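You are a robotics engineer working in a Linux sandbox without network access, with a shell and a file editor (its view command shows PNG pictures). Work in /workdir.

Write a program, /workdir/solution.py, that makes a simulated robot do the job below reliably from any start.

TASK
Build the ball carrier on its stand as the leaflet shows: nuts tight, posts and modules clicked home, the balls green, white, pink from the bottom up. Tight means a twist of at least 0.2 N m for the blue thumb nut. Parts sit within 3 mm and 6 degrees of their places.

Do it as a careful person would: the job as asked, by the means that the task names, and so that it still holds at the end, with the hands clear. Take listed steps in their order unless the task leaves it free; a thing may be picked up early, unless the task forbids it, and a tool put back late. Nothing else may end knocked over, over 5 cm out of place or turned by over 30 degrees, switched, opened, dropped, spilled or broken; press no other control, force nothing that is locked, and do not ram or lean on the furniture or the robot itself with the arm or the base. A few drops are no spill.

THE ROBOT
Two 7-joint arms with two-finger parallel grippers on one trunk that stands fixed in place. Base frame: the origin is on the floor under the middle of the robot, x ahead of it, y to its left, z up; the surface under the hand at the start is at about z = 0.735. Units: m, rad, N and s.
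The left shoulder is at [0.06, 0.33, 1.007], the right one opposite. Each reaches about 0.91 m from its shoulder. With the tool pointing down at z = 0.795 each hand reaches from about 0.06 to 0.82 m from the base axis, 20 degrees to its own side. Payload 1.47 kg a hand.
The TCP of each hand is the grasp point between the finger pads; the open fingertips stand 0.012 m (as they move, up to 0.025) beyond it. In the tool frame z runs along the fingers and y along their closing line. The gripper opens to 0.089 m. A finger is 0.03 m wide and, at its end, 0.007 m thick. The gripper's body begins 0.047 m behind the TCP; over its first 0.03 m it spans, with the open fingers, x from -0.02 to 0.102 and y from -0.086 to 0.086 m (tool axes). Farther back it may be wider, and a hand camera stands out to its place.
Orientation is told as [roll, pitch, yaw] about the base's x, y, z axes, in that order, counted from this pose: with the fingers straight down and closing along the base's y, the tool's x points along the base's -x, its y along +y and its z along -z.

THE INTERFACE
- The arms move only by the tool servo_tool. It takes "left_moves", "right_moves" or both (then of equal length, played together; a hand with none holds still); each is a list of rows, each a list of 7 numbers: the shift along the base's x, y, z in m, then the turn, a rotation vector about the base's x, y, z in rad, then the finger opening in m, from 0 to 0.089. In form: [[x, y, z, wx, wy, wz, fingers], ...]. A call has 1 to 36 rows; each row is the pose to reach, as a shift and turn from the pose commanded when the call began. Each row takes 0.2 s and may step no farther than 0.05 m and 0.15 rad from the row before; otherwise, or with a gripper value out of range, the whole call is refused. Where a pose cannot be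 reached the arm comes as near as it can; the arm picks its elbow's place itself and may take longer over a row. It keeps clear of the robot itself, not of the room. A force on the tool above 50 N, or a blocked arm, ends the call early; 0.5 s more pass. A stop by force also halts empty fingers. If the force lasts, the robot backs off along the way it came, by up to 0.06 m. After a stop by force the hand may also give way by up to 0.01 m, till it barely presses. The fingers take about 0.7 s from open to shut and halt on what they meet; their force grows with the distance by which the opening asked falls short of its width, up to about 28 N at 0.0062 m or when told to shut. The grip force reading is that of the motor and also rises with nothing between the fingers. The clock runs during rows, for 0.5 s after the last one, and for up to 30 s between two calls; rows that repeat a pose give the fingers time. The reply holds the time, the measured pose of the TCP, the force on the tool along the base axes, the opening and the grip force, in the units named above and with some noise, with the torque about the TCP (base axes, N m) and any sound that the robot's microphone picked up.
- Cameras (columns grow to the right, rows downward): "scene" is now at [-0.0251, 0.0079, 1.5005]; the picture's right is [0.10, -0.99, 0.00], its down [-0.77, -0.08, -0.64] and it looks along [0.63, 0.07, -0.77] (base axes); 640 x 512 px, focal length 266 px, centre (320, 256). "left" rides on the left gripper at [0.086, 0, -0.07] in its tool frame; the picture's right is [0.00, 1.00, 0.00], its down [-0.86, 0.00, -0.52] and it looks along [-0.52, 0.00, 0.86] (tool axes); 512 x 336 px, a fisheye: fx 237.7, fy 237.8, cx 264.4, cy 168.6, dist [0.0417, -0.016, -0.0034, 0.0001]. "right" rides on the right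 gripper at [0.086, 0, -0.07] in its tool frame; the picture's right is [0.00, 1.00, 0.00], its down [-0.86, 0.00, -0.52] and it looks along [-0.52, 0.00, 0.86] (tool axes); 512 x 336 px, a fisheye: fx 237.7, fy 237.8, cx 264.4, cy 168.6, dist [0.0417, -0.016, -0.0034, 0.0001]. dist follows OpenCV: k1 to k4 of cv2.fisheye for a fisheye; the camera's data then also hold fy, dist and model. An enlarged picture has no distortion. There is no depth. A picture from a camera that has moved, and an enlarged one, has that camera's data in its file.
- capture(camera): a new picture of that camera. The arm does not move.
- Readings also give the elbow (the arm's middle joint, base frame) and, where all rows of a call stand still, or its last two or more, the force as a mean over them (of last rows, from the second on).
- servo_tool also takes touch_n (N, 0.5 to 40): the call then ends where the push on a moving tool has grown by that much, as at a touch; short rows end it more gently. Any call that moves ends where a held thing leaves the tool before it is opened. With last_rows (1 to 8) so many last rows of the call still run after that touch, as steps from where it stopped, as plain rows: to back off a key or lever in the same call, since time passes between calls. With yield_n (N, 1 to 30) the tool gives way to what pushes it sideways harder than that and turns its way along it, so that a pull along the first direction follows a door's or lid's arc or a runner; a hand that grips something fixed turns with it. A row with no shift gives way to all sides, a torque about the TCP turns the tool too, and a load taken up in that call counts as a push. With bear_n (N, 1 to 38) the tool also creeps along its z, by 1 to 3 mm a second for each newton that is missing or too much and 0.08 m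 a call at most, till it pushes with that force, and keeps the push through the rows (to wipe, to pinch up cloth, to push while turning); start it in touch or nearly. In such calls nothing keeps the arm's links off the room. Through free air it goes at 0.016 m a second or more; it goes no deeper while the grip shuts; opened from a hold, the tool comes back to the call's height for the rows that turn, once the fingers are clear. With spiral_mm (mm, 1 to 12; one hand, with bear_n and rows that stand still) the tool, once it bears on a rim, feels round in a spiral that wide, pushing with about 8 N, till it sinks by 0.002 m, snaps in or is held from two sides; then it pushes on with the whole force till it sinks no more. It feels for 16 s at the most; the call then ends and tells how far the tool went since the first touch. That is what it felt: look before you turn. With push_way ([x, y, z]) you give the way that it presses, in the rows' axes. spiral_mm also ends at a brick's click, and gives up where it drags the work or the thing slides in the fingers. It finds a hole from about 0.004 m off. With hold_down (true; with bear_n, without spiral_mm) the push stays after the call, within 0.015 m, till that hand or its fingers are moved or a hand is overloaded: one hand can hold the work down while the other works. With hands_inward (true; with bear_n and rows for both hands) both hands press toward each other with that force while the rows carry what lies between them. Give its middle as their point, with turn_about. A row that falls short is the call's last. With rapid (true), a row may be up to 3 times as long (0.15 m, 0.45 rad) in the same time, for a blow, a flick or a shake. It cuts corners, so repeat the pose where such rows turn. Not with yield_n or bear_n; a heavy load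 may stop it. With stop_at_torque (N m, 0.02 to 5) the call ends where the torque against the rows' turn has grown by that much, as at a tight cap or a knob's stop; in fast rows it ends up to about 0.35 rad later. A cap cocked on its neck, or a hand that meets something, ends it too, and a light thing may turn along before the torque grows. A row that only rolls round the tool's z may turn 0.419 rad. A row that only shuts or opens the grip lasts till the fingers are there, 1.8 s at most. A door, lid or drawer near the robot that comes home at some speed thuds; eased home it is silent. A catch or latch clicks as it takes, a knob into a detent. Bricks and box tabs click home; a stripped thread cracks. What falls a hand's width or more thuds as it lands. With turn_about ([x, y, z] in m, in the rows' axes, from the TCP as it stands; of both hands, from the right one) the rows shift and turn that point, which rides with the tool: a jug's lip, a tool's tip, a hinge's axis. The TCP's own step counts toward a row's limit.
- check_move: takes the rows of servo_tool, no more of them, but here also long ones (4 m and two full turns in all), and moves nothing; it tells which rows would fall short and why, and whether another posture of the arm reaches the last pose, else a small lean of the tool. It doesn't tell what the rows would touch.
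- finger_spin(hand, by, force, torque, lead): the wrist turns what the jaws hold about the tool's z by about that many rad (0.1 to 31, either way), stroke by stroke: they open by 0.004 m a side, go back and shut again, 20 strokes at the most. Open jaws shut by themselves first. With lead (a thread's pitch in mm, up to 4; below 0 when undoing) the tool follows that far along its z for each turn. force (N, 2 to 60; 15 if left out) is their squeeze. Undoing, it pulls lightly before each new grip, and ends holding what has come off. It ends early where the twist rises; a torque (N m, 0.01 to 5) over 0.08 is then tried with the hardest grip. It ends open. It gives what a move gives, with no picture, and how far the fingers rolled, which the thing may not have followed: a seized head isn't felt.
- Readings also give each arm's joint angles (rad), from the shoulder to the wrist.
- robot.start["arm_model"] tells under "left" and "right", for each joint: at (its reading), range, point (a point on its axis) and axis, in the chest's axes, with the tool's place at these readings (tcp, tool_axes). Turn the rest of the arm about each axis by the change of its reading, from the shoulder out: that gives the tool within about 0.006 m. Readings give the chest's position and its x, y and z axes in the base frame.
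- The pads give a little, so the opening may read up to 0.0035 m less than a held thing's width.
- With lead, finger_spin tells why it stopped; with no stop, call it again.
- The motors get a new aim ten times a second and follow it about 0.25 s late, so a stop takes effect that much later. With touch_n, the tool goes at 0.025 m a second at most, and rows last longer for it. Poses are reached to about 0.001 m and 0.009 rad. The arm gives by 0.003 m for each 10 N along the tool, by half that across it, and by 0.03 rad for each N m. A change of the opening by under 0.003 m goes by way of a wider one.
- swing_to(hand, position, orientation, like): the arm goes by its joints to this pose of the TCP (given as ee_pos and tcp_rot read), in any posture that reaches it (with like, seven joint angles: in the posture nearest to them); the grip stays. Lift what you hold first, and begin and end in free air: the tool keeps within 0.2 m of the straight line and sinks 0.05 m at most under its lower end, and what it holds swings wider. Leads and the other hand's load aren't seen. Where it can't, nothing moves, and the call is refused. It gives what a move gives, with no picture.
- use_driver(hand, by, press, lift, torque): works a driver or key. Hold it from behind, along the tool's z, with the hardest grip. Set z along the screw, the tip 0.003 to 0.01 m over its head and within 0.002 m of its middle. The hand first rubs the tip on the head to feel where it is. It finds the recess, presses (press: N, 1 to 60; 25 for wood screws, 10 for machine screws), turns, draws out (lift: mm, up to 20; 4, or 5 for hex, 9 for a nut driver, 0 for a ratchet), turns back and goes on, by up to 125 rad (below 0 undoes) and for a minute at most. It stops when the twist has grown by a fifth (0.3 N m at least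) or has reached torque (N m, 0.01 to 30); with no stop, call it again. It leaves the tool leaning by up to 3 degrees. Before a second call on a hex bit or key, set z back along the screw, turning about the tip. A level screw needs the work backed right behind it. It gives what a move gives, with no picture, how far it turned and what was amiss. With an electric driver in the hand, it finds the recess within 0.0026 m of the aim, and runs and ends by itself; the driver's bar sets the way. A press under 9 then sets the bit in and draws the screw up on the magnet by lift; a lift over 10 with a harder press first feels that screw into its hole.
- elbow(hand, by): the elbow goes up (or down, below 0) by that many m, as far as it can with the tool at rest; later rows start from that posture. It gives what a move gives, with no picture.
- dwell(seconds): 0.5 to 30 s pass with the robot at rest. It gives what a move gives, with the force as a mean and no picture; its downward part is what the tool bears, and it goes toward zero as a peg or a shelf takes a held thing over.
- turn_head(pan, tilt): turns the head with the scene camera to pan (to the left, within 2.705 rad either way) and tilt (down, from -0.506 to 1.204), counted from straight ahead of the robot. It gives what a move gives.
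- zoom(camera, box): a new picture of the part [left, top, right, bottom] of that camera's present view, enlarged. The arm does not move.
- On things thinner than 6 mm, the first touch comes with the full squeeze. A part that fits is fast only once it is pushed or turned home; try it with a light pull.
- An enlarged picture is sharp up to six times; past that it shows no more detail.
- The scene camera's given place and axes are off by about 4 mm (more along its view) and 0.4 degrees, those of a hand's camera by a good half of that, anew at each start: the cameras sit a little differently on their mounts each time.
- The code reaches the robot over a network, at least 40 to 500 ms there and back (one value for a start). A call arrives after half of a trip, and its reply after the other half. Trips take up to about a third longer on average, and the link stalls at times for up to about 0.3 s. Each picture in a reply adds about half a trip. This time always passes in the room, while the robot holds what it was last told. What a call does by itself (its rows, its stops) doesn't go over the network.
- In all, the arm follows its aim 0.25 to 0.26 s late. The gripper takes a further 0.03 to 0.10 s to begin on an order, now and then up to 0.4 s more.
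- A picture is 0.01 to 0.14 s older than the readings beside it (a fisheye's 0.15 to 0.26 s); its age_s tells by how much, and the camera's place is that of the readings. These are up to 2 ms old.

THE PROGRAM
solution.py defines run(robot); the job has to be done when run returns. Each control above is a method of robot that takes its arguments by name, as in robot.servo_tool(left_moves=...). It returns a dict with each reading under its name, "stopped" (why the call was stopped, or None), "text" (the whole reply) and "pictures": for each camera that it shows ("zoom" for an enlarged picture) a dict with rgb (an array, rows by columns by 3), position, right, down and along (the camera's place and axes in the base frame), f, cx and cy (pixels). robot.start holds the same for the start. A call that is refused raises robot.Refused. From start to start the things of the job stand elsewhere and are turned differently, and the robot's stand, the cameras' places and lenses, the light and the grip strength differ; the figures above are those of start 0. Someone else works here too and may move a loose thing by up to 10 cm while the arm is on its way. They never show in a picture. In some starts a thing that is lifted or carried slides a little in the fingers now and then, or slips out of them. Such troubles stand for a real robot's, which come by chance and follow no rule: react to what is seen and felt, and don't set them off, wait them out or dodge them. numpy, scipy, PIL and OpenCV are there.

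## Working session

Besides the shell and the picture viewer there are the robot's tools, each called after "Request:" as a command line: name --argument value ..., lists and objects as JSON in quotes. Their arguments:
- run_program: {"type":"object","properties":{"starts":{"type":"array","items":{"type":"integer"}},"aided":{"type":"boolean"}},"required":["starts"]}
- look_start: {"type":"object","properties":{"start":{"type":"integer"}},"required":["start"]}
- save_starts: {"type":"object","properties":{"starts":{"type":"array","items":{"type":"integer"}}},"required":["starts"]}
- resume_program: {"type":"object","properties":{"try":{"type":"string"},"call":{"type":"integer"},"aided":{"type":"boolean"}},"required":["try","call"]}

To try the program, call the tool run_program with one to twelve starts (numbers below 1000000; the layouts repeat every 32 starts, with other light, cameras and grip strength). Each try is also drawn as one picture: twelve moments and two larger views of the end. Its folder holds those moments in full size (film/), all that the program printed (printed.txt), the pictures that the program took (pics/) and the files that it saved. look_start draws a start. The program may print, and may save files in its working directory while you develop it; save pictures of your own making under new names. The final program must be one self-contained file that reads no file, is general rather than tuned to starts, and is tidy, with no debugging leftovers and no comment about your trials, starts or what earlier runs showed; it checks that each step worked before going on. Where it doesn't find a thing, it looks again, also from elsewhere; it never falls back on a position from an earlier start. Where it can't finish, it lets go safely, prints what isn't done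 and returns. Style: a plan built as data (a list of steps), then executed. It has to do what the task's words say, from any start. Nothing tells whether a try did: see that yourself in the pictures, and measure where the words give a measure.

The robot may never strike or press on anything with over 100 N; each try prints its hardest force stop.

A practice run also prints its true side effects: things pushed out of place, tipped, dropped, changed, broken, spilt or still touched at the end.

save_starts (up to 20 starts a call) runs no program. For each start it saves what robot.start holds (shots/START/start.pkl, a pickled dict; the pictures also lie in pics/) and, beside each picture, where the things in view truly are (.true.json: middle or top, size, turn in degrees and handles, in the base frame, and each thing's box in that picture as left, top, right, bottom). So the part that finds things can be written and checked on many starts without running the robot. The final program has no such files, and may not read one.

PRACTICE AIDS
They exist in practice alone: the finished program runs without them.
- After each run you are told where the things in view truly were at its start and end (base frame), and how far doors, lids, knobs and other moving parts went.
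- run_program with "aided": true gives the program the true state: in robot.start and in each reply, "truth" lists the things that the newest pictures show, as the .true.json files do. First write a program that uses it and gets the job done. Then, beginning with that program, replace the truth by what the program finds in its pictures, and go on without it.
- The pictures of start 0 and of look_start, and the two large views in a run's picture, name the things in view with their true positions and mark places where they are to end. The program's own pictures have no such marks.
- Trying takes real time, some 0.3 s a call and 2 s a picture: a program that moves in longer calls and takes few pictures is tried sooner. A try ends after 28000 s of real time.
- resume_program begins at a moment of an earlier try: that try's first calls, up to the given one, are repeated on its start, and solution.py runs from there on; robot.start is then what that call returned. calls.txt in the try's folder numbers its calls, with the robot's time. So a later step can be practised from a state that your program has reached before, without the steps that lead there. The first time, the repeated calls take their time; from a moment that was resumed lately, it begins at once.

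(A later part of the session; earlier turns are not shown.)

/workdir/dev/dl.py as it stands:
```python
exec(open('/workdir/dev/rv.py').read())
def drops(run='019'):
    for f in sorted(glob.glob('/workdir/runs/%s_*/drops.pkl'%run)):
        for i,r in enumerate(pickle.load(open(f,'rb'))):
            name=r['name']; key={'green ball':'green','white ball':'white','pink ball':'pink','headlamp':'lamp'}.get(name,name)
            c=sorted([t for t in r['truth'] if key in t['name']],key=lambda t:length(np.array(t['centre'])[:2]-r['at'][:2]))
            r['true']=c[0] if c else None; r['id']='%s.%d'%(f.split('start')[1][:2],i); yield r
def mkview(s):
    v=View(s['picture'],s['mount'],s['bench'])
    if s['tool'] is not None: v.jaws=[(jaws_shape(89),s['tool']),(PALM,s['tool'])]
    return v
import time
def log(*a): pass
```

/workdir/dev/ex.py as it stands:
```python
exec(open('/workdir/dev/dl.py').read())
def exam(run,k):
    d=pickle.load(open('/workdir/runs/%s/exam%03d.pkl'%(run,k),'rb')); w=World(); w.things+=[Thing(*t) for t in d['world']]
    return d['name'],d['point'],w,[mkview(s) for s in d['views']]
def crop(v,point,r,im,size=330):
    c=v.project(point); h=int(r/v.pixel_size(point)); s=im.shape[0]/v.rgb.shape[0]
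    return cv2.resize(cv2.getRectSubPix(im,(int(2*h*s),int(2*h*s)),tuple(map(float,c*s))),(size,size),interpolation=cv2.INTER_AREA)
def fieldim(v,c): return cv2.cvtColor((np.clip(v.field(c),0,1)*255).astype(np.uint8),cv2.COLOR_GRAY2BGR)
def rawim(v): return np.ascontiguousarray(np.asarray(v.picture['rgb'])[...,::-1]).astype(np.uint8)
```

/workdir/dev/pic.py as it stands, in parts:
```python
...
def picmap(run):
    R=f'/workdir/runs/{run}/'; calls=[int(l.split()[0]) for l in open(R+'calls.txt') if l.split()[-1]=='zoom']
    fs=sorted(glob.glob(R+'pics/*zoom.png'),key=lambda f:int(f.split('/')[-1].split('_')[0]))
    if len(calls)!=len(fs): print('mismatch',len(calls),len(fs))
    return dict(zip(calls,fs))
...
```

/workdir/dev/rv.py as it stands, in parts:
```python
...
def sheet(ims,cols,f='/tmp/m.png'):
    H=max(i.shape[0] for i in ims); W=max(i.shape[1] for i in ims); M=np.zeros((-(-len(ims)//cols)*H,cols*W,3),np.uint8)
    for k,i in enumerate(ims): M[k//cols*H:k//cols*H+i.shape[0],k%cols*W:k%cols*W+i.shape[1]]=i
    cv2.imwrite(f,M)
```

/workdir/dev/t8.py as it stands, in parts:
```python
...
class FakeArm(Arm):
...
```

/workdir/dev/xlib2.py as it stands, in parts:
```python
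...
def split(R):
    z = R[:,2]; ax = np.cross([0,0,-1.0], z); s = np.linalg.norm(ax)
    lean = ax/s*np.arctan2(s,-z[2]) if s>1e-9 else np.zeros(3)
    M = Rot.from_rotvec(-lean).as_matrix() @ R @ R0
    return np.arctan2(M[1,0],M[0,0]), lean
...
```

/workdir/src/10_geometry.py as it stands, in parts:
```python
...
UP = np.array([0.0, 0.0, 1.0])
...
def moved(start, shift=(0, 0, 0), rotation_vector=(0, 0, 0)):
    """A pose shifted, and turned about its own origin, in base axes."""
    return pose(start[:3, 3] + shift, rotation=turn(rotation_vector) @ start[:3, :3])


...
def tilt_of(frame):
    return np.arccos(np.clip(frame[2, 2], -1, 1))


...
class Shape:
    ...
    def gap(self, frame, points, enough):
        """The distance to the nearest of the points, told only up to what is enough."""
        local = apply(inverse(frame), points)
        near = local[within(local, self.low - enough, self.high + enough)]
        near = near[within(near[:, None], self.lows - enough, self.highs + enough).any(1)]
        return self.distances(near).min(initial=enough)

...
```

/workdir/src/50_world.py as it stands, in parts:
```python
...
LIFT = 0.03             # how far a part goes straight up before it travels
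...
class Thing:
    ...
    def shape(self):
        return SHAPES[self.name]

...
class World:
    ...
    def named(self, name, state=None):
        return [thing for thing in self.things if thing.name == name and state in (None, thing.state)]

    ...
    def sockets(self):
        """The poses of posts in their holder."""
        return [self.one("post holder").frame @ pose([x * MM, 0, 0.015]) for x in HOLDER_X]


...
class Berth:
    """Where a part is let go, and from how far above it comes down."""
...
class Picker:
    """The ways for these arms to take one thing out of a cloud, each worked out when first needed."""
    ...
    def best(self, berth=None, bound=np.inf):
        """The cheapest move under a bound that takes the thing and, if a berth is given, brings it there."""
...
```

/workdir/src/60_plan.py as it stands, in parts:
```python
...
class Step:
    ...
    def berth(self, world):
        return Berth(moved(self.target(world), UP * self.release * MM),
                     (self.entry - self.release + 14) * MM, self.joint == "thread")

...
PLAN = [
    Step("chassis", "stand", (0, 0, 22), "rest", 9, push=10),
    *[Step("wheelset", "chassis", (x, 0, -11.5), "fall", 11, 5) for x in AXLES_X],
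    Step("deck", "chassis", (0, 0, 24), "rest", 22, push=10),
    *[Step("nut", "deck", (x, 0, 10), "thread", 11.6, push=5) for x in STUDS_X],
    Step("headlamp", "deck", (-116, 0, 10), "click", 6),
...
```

View /tmp/m.png

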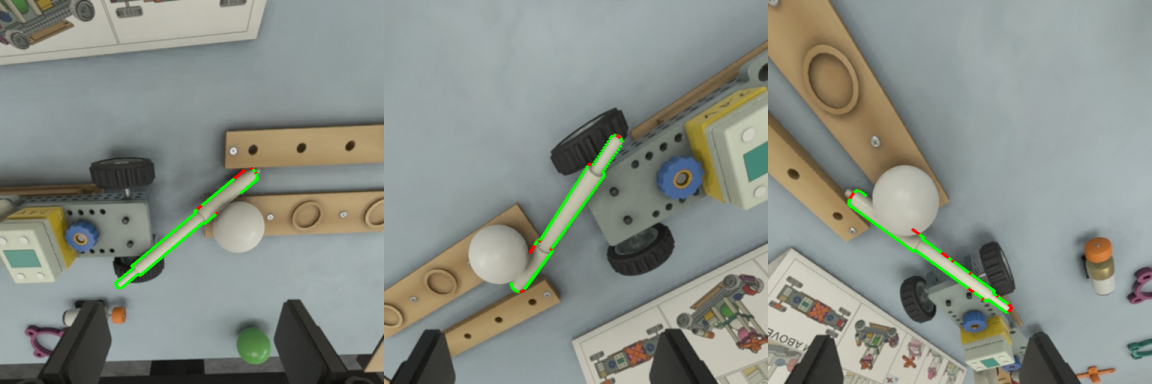

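```bash
cd /workdir && cat > /tmp/a.py <<'E'
import sys,glob,collections
sys.argv=['x','4']
exec(open('/workdir/dev/t8.py').read().split("if __name__=='__main__'")[0])
exec(open('/workdir/dev/ex.py').read())
name,p,w,vs=exam('020_start2',21)
w.things=[t for t in w.things if t.state!='lost']
th=[t for t in w.named('post','loose')][0]; th.examined=True; print(tilt_of(th.frame),[t.state for t in w.named('post')])
arms=[FakeArm('left'),FakeArm('right')]
cloud=w.cloud(th)
print([round(th.shape.gap(moved(th.frame, UP * rise), cloud, 0.01)*1e3,1) for rise in (0,0.015, LIFT)])
pk=Picker(arms,th,cloud); t0=time.time(); m=pk.best(); print(m and (m.cost,m.pick.kind),time.time()-t0)
for f in w.sockets():
    m=pk.best(Berth(f)); print(m and (m.cost,m.pick.kind),time.time()-t0)
m=pk.best(PLAN[13].berth(w)); print(m and (m.cost,m.pick.kind),time.time()-t0)
E
python /tmp/a.py | sed 's/np.float64//g'
```

```text
1.1421860685604868 ['built', 'loose', 'built', 'built']
[(-6.0), (-3.4), (4.4)]
None 13.853410959243774
None 13.872798204421997
None 13.890496969223022
None 13.906430006027222
None 13.923532962799072
None 13.940736055374146
```

```bash
cd /workdir && grep -n "zoom" runs/020_start2/calls.txt | awk '$0~/:(29[0-9]|3[012][0-9]) /' | tr '\n' ';'; python - <<'E'
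exec(open('/workdir/dev/ex.py').read())
pm=picmap('020_start2'); ks=[k for k in pm if 299<=k<=318]; print(ks)
ims=[cv2.imread(pm[k]) for k in (302,[k for k in ks if k>310][1])]
sheet([i[150:,:] for i in ims],2)
E
```

```text
290:290 935.1 s zoom;297:297 946.8 s zoom;300:300 952.8 s zoom;301:301 953.1 s zoom;304:304 960.8 s zoom;314:314 981.0 s zoom;315:315 981.2 s zoom;318:318 989.1 s zoom;321:321 997.8 s zoom;326:326 1011.1 s zoom;[300, 301, 304, 314, 315, 318]Traceback (most recent call last):
  File "<stdin>", line 3, in <module>
KeyError: 302
```

View /tmp/m.png

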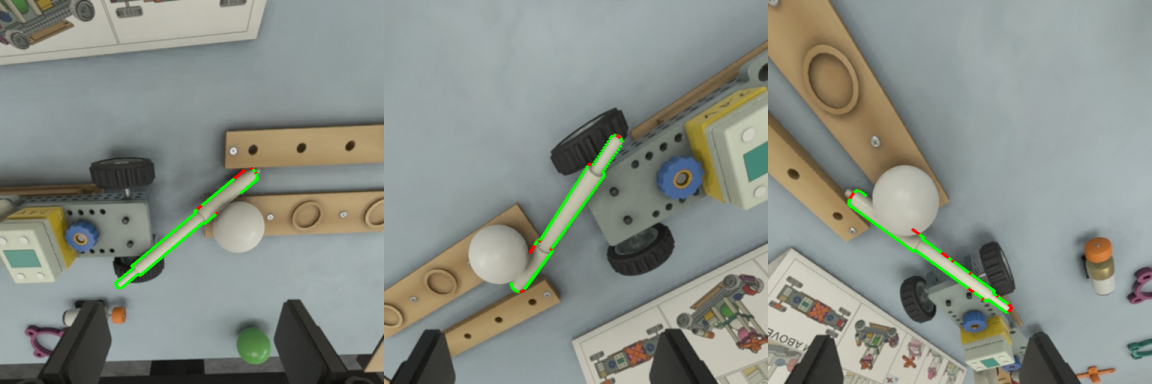

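```bash
cd /workdir; wc -l src/*; cat src/10_geometry.py src/20_parts.py
```

```text
   244 src/10_geometry.py
   167 src/20_parts.py
   252 src/30_vision.py
   149 src/35_search.py
   231 src/40_arm.py
   343 src/50_world.py
    56 src/60_plan.py
   323 src/70_eyes.py
   312 src/80_handling.py
   157 src/85_choosing.py
    96 src/90_build.py
  2330 total
import re
from dataclasses import dataclass, replace
from functools import cached_property, lru_cache, partial
from heapq import heappop, heappush
from itertools import islice, product

import cv2
import numpy as np
from scipy.spatial import cKDTree
from scipy.spatial.transform import Rotation

MM = 0.001
TABLE_Z = 0.735
UP = np.array([0.0, 0.0, 1.0])


# ---------------------------------------------------------------- geometry

def pose(position=(0, 0, 0), yaw=0.0, rotation=None):
    """A 4x4 pose from a position and either a yaw or a rotation matrix."""
    result = np.eye(4)
    result[:3, :3] = turn(UP * yaw) if rotation is None else rotation
    result[:3, 3] = position
    return result


def turn(rotation_vector):
    return Rotation.from_rotvec(rotation_vector).as_matrix()


def turn_between(start, end):
    """The rotation vector (base axes) that takes one pose's axes to another's."""
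    return Rotation.from_matrix(end[:3, :3] @ start[:3, :3].T).as_rotvec()


def moved(start, shift=(0, 0, 0), rotation_vector=(0, 0, 0)):
    """A pose shifted, and turned about its own origin, in base axes."""
    return pose(start[:3, 3] + shift, rotation=turn(rotation_vector) @ start[:3, :3])


def turned(start, pivot, rotation_vector):
    """A pose turned, in base axes, about a point given in its own frame."""
    arm = start[:3, :3] @ pivot
    return moved(start, arm - turn(rotation_vector) @ arm, rotation_vector)


def apply(frame, points):
    return np.asarray(points) @ frame[:3, :3].T + frame[:3, 3]


def inverse(frame):
    return pose(-frame[:3, :3].T @ frame[:3, 3], rotation=frame[:3, :3].T)


def squared(frame):
    """A pose freed of rounding errors."""
    return pose(frame[:3, 3], rotation=Rotation.from_matrix(frame[:3, :3]).as_matrix())


def yaw_of(frame):
    return np.arctan2(frame[1, 0], frame[0, 0])


def tilt_of(frame):
    return np.arccos(np.clip(frame[2, 2], -1, 1))


def length(vectors):
    return np.linalg.norm(vectors, axis=-1)


def unit(vectors):
    return vectors / np.maximum(length(vectors), 1e-12)[..., None]


def dot(a, b):
    return np.sum(a * b, axis=-1)


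def near(points, point, radius):
    """The points that lie within a radius of the vertical through another."""
    return points[length(points[:, :2] - point[:2]) < radius]


def wrap(angle, period=2 * np.pi):
    return (angle + period / 2) % period - period / 2


# ------------------------------------------------------------------ shapes

AXES = {"z": np.eye(3), "-z": turn([np.pi, 0, 0]), "y": turn([-np.pi / 2, 0, 0]), "x": turn([0, np.pi / 2, 0])}


@dataclass
class Solid:
    """A block with rounded corners and rims. Rods, rings and balls are special cases.

    One without thickness is a mark: a patch of colour on a face. One without a
    colour hides things and is in the way, but its outline is not looked for.
    """
    colour: str
    frame: np.ndarray
    half: np.ndarray
    corner: float = 0.0
    rim: float = 0.0
    bore: float = 0.0


def block(colour, centre, size, corner=0.0, rim=0.0, degrees=(0, 0, 0)):
    """A block, turned by a rotation vector in degrees; all other measures are in mm."""
    return Solid(colour, pose(np.multiply(centre, MM), rotation=turn(np.radians(degrees))),
                 np.multiply(size, MM / 2), corner * MM, rim * MM)


def rod(colour, centre, diameter, height, axis="z", rim=0.0, bore=0.0):
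    """A cylinder or ring; all measures are in mm."""
    return Solid(colour, pose(np.multiply(centre, MM), rotation=AXES[axis]),
                 np.multiply([diameter, diameter, height], MM / 2),
                 diameter * MM / 2, rim * MM, bore * MM / 2)


def contour(half_x, half_y, corner, pitch):
    """Points and outward normals round a rounded rectangle."""
    points, normals = [], []
    inner = np.array([half_x - corner, half_y - corner, 0.0])
    for quarter in range(4):
        out, ahead = turn(UP * quarter * np.pi / 2).T[:2]
        side = abs(inner @ ahead)
        for t in spread(2 * side, pitch):
            points.append(out * (abs(inner @ out) + corner) + ahead * side * t)
            normals.append(out)
        for t in spread(corner * np.pi / 2, pitch, 3 * (corner > 2 * MM)):
            normal = turn(UP * (t + 1) * np.pi / 4) @ out
            points.append(inner * np.sign(np.round(out + ahead)) + normal * corner)
            normals.append(normal)
    return np.reshape(points, (-1, 3)), np.reshape(normals, (-1, 3))


def spread(span, pitch, least=0):
    """Evenly spaced values in (-1, 1), one for each pitch of the span."""
    count = max(least, int(span / pitch + 0.47))
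    return (2 * np.arange(count) + 1) / max(count, 1) - 1


def solid_edges(solid, pitch):
    """Samples on a solid's edges: core point, tangent, both faces' normals, rounding."""
    a, b, h = solid.half
    rims = [(*contour(a, b, solid.corner, pitch), solid.rim)]
    if solid.bore:
        points, normals = contour(solid.bore, solid.bore, solid.bore, pitch)
        rims.append((points, -normals, 0.0))
    edges = []
    for points, normals, rounding in rims:
        for side in (1, -1) if h else (1,):
            for point, normal in zip(points, normals):
                core = point - rounding * normal + UP * side * (h - rounding)
                edges.append((core, np.cross(UP, normal), UP * side, normal, rounding))
    for sx, sy in ((1, 1), (1, -1), (-1, 1), (-1, -1)):
        for t in spread(2 * (h - solid.rim), pitch):
            core = [sx * (a - solid.corner), sy * (b - solid.corner), t * (h - solid.rim)]
            edges.append((core, UP, [sx, 0, 0], [0, sy, 0], solid.corner))
    axes = solid.frame[:3, :3]
    return [(apply(solid.frame, core), axes @ tangent, axes @ first, axes @ second,
             rounding, solid.colour, h == 0) for core, tangent, first, second, rounding in edges]


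def solid_skin(solid, pitch):
    """Points all over a solid's outside."""
    lines = [np.linspace(-half, half, int(2 * half / pitch) + 2) for half in solid.half]
    points = np.stack(np.meshgrid(*lines), -1).reshape(-1, 3)
    points = points[np.any(np.abs(points) >= solid.half, 1)]
    for rounding, axes in ((solid.corner, [1, 1, 0]), (solid.rim, [1, 1, 1])):
        core = np.where(axes, np.clip(points, rounding - solid.half, solid.half - rounding), points)
        points = core + unit(points - core) * np.minimum(length(points - core), rounding)[:, None]
    return apply(solid.frame, points[length(points[:, :2]) >= solid.bore])


class Shape:
    """A rigid thing made of solids: gives distances to it, and samples of its edges and skin."""

    def __init__(self, solids, pitch=2.5):
        self.pitch = pitch * MM
        self.solids = [s for s in solids if s.half[2] > 0]
        self.frames = np.array([inverse(s.frame) for s in self.solids])
        self.halves = np.array([s.half for s in self.solids])
        self.corners, self.rims, self.bores = np.array(
            [(s.corner, s.rim, s.bore) for s in self.solids]).T
        self.solid_colours = np.array([s.colour for s in self.solids])
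        boxes = np.array([apply(s.frame, list(product((-1, 1), repeat=3)) * s.half) for s in self.solids])
        self.lows, self.highs, self.hull = boxes.min(1), boxes.max(1), boxes.reshape(-1, 3)
        self.low, self.high = self.hull.min(0), self.hull.max(0)
        self.middle = (self.low + self.high) / 2
        self.radius = length(self.hull - self.middle).max()
        edges = [e for s in solids if s.colour for e in solid_edges(s, self.pitch)]
        self.edges = [np.array(column) for column in zip(*edges)]

    @cached_property
    def skin(self):
        return np.vstack([solid_skin(solid, max(self.pitch, 4 * MM)) for solid in self.solids])

    def distances(self, points):
        """Signed distance from each point (shape frame) to each solid."""
        local = np.tensordot(points, self.frames[:, :3, :3], (-1, -1)) + self.frames[:, :3, 3]
        x = np.abs(local[..., 0]) - self.halves[:, 0] + self.corners
        y = np.abs(local[..., 1]) - self.halves[:, 1] + self.corners
        flat = quadrant_distance(x, y) - self.corners
        if self.bores.any():
            inside = self.bores - np.hypot(local[..., 0], local[..., 1])
            flat = np.where(self.bores > 0, np.maximum(flat, inside), flat)
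        z = np.abs(local[..., 2]) - self.halves[:, 2]
        return quadrant_distance(flat + self.rims, z + self.rims) - self.rims

    def gap(self, frame, points, enough):
        """The distance to the nearest of the points, told only up to what is enough."""
        local = apply(inverse(frame), points)
        near = local[within(local, self.low - enough, self.high + enough)]
        near = near[within(near[:, None], self.lows - enough, self.highs + enough).any(1)]
        return self.distances(near).min(initial=enough)

    def struck(self, frame, starts, directions):
        """For each ray the index of the solid that it meets first, or -1."""
        starts = apply(inverse(frame), starts)
        directions = directions @ frame[:3, :3]
        nearest = dot(self.middle - starts, directions)
        miss = length(starts + nearest[:, None] * directions - self.middle)
        along = np.maximum(nearest - self.radius, 0.0)
        result = np.full(len(starts), -1)
        live = np.flatnonzero((miss < self.radius) & (nearest > -self.radius))
        while len(live):
            gaps = self.distances(starts[live] + along[live, None] * directions[live])
            gap = gaps.min(1)
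            result[live[gap < 0]] = gaps.argmin(1)[gap < 0]
            along[live] += np.maximum(gap, 2 * MM)
            live = live[(gap >= 0) & (along[live] < nearest[live] + self.radius)]
        return result


def within(points, low, high):
    inside = (points > low) & (points < high)
    return inside[..., 0] & inside[..., 1] & inside[..., 2]


def quadrant_distance(x, y):
    return np.hypot(np.maximum(x, 0), np.maximum(y, 0)) + np.minimum(np.maximum(x, y), 0)
# ------------------------------------------------------------------- parts
# Measures are in mm. Each frame has its origin under the part's middle; on the
# carrier, x runs from the bumper to the tail.

BOTH = (-1, 1)
SQUARE = [(x, y) for y in (26, -26) for x in (-26, 26)]      # the rack's posts, the far ones first
RACK_X = -20
STUDS_X = (-70, 70)
AXLES_X = (-110, 110)
HOLDER_X = (-69, -23, 23, 69)
BALLS = ("green ball", "white ball", "pink ball")


def ring_frame(colour, hole):
    return Shape([rod(colour, (0, 0, 5), 64.4, 10, bore=55)]
                 + [rod(colour, (x, y, 5), 18.5, 10, bore=hole) for x, y in SQUARE])


def ball(colour):
    return Shape([rod(colour, (0, 0, 26), 52, 52, rim=26)])


def module_marks(x, y, sockets):
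    """The seam above a module's base plate, and the two sockets under it."""
    return ([block("shade", (side * x / 2, 0, 7.6), (0.8, y - 6, 0), degrees=(0, side * 90, 0)) for side in BOTH]
            + [block("shade", (0, side * y / 2, 7.6), (x - 6, 0.8, 0), degrees=(-side * 90, 0, 0)) for side in BOTH]
            + [rod("shade", (0, side * sockets, 0), 6.4, 0, "-z") for side in BOTH])


def post(x=0, z=0):
    return [rod("", (x, 0, z - 4.5), 8, 10), rod("cream", (x, 0, z + 35), 15.6, 70),
            rod("cream", (x, 0, z + 111), 12.1, 82), rod("cream", (x, 0, z + 163.5), 7.4, 23, rim=1.5)]


SHAPES = {
    "chassis": Shape(
        [block("purple", (-136, 0, 11), (12, 54, 17), 2, 2), block("dark", (0, 0, 2), (164, 38, 4)),
         rod("not dark", (30.5, 0, 4), 13, 0)]
        + [block("dark", (0, side * 23, 12), (260, 8, 24)) for side in BOTH]
        + [rod("dark", (x, 0, 11), 14, 22) for x in STUDS_X]
        + [rod("not dark", (x, 0, 33.8), 7.8, 23.6, rim=0.8) for x in STUDS_X], 3.5),
    "wheelset": Shape(
        [rod("cream", (0, 0, 27.5), 14, 34, "y"), rod("", (0, 0, 27.5), 6, 116, "y")]
        + [rod("dark", (0, side * 48, 27.5), diameter, width, "y")
           for side in BOTH for diameter, width in ((55.6, 12), (51, 18.4))], 3),
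    "deck": Shape(
        [block("grey", (0, 0, 5), (260, 54, 10), 4), block("grey", (RACK_X, 0, 5), (70, 70, 10), 4)]
        + [rod("dark", (x, side * 20, 10), 5.5, 0)
           for x in (-100, -90, -80, -70, -60, 60, 70, 80, 90) for side in BOTH]
        + [rod("dark", (RACK_X + x, y, 10), 9, 0) for x, y in SQUARE]
        + [rod("dark", (x, 0, 10), 9.3, 0) for x in STUDS_X]
        + [rod("dark", (x, side * y, 12.1), 6, 8.2, rim=1.5)
           for x, y in ((-116, 8), (38, 16), (110, 12)) for side in BOTH], 3.5),
    "nut": Shape([rod("blue", (0, 0, 8.8), 26.2, 9.2, rim=0.3), rod("", (0, 0, 2.1), 15, 4.2),
                  rod("brass", (0, 0, 13.7), 12.15, 0), rod("not blue", (0, 0, 0), 8.8, 0, "-z")], 1.2),
    "headlamp": Shape([block("red", (0, 0, 18.8), (21.8, 29.7, 22.4), 2, 2), block("red", (0, 0, 3.8), (21.8, 29.7, 7.6), 1, 1),
                       rod("not red", (-14, 0, 18.9), 20.7, 6, "x"), rod("", (-18, 0, 18.9), 17.4, 2, "x")]
                      + module_marks(21.8, 29.7, 8), 1.6),
    "motor": Shape(
        [rod("white", (0, -7.3, 22.2), 23.8, 31.4, "y"), rod("brass", (0, 18.2, 22.2), 24.6, 19.6, "y"),
         rod("orange", (0, 47.3, 22.2), 23, 13.6, "y", rim=0.5), rod("", (0, 34, 22.2), 4, 14, "y"),
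         rod("dark", (0, -25.3, 22.2), 20, 4.6, "y"), block("dark", (0, 0, 3.8), (23, 39, 7.6), 1, 1),
         block("", (0, 0, 10), (17, 35, 7))], 2),
    "battery": Shape([block("yellow", (0, 0, 12), (34, 52, 24), 1.5, 1.5)]
                     + [rod("yellow", (0, side * 12, 25), 6, 10, rim=2) for side in BOTH] + module_marks(34, 52, 16), 2),
    "receiver": Shape([block("pale", (0, 0, 11), (34, 48, 22), 1.5, 1.5),
                       block("teal", (0, 0, 22), (24, 16, 0))] + module_marks(34, 48, 12), 2),
    "post": Shape(post(), 2),
    "teal frame": ring_frame("teal", 13.4),
    "purple frame": ring_frame("purple", 8.2),
    "green ball": ball("green"),
    "white ball": ball("white"),
    "pink ball": ball("pink"),
    "cross": Shape([rod("orange", (0, 0, 12), 17.7, 24, rim=2)]
                   + [rod("orange", (x, y, 3), 17.6, 6, bore=8.3) for x, y in SQUARE]
                   + [block("orange", (0, 0, 3), (65, 17.6, 6), degrees=UP * side * 45) for side in BOTH]),
    "stand": Shape([block("wood", (0, 0, 2), (151, 64.4, 4)), block("wood", (0, 0, 11), (110, 57.6, 22)),
                    rod("not wood", (-30, 0, 26.4), 6.6, 8.8, rim=1),
                    rod("not wood", (30, 0, 26.4), 13.2, 8.8, rim=1)]
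                   + [rod("not wood", (a * 67, b * 20.2, 5), 7.1, 0) for a in BOTH for b in BOTH], 3),
    "post holder": Shape([block("wood", (0, 0, 7.5), (189.6, 32.3, 15))], 3),
    "ball tray": Shape([block("wood", (0, 0, 2), (230, 46, 4))]
                       + [rod("wood", (x, 0, 6), 34, 4, bore=27) for x in (-82, 0, 82)], 4),
    "wheel tray": Shape([block("wood", (0, 0, 2), (159.7, 123.7, 4))]
                        + [block("wood", (x, side * 50, 6), (5, 22, 4))
                           for x in (-63, -25, 25, 63) for side in BOTH], 4),
    "gear": Shape([rod("purple", (0, 0, 5), 62, 10), rod("purple", (0, 0, 13), 22, 26)], 3),
    "leaflet": Shape([block("white", (76, 0, 131), (2, 420, 300), degrees=(0, 30, 0)),
                      block("", (112, 0, 60), (80, 410, 120))], 8),
}

SHAPES["full post holder"] = Shape(
    SHAPES["post holder"].solids + [solid for x in HOLDER_X for solid in post(x, 15)], 4)
LOOKS = {"post holder": "full post holder"}      # things that are best known by what they hold

# How often a thing looks the same in a full turn; 0 for one that is round.
FOLDS = {"chassis": 1, "deck": 1, "headlamp": 1, "motor": 1, "stand": 1, "leaflet": 1,
         "wheelset": 2, "battery": 2, "receiver": 2, "post holder": 2, "full post holder": 2,
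         "ball tray": 2, "wheel tray": 2, "teal frame": 4, "purple frame": 4, "cross": 4}


# How a part that has fallen may lie, as turns from upright in degrees; the others stay upright.
UPRIGHT, FLIPPED, ON_SIDE, ON_END = (0, 0, 0), (180, 0, 0), (0, 90, 0), (90, 0, 0)
RESTS = {
    "nut": (UPRIGHT, ON_SIDE, FLIPPED),
    "headlamp": (UPRIGHT, ON_SIDE, (0, -90, 0), ON_END, (-90, 0, 0), FLIPPED),
    "motor": (UPRIGHT, ON_SIDE, (0, -90, 0)),
    "battery": (UPRIGHT, ON_SIDE, ON_END, FLIPPED),
    "receiver": (UPRIGHT, ON_SIDE, ON_END, FLIPPED),
    "post": (ON_SIDE, (0, 70, 0), (0, 110, 0), (0, 40, 0)),
}


@lru_cache(maxsize=None)
def resting(name, rest):
    """The pose of a thing that lies in that way with its middle over the origin."""
    shape, axes = SHAPES[name], turn(np.radians(rest))
    return pose([*-(axes @ shape.middle)[:2], -(shape.skin @ axes[2]).min()], rotation=axes)


def straightened(name, frame):
    """The plainest of the poses at which a thing looks as it does at this one."""
    middle = SHAPES[name].middle
    if name in BALLS:
        return pose(apply(frame, middle) - middle)
    if name == "wheelset":
        return turned(frame, middle, frame[:3, 1] * np.arctan2(frame[2, 0], frame[2, 2]))
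    if name not in FOLDS:
        return turned(frame, middle, frame[:3, 2] * np.arctan2(frame[2, 1], frame[2, 0]))
    return frame


def folds_of(name, frame):
    """How often a thing at that pose looks the same in a full turn about the vertical."""
    return FOLDS.get(name, 0) if abs(frame[2, 2]) > 0.9 else 1


@dataclass(frozen=True)
class Grip:
    """Where the jaws take a part; measures are in mm in its frame, angles in degrees."""
    middle: tuple           # of the contact
    width: float
    depth: float            # of the fingertips beyond the middle
    floor: float            # no corner of a finger goes lower
    yaws: tuple             # of the tool; at 0 the jaws close along y
    rolls: tuple = (0,)     # about an axis round which the contact is the same
    play: float = 9         # how far the jaws may be off the middle, sideways


ALONG_Y, ALONG_X, ANY_WAY = (0, 180), (90, 270), tuple(range(0, 360, 15))
GRIPS = {
    "chassis": [Grip((x, 0, 14), 54, depth, 3, ALONG_Y) for depth in (10, 3) for x in (-5, -25, 15)],
    "wheelset": [Grip((0, 0, 27.5), 14, 5.5, 14, ALONG_X, (0, -15, 15, -30, 30, -45, 45))],
    "deck": [Grip((x, 0, 6.5), width, 5, 1.3, ALONG_Y) for x, width in ((-1, 70), (-22, 70), (35, 54))],
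    "nut": [Grip((0, 0, 8.8), 26, 5.8, 2.5, ANY_WAY)],
    "headlamp": [Grip((0, 0, 18), 29.7, 12, 4, ALONG_Y), Grip((-4.05, 0, 18), 29.9, 10, 4, ALONG_X)],
    "motor": [Grip((0, 3, 22), 24, 10, 10, ALONG_X)]
    + [Grip((0, y, 22), 24, 4.5, 12, ALONG_X, (0, -14, 14, -28, 28)) for y in (3, -14, 20, 38)]
    + [Grip((0, 13.25, 22.2), 81.7, 7, 5, ALONG_Y)],
    "battery": [Grip((0, 0, 14), 52, 10, 3, ALONG_Y), Grip((0, 0, 14), 34, 10, 3, ALONG_X)],
    "receiver": [Grip((0, 0, 13), 48, 9, 3, ALONG_Y), Grip((0, 0, 13), 34, 9, 3, ALONG_X)],
    "post": [Grip((0, 0, z), width, 20, 0, ANY_WAY) for z, width in ((130, 12), (95, 12), (52, 15.6))],
    "cross": [Grip((0, 0, 16), 17.7, 8, 7.5, ANY_WAY)],
    **{f"{colour} frame": [Grip((0, 0, 6.5), 64.4, 5, 1.3, ALONG_Y + ALONG_X, play=1)]
       for colour in ("teal", "purple")},
    **{name: [Grip((0, 0, 26), 52, depth, 3, ANY_WAY, (0, -18, 18)) for depth in (8, 4)] for name in BALLS},
}
```

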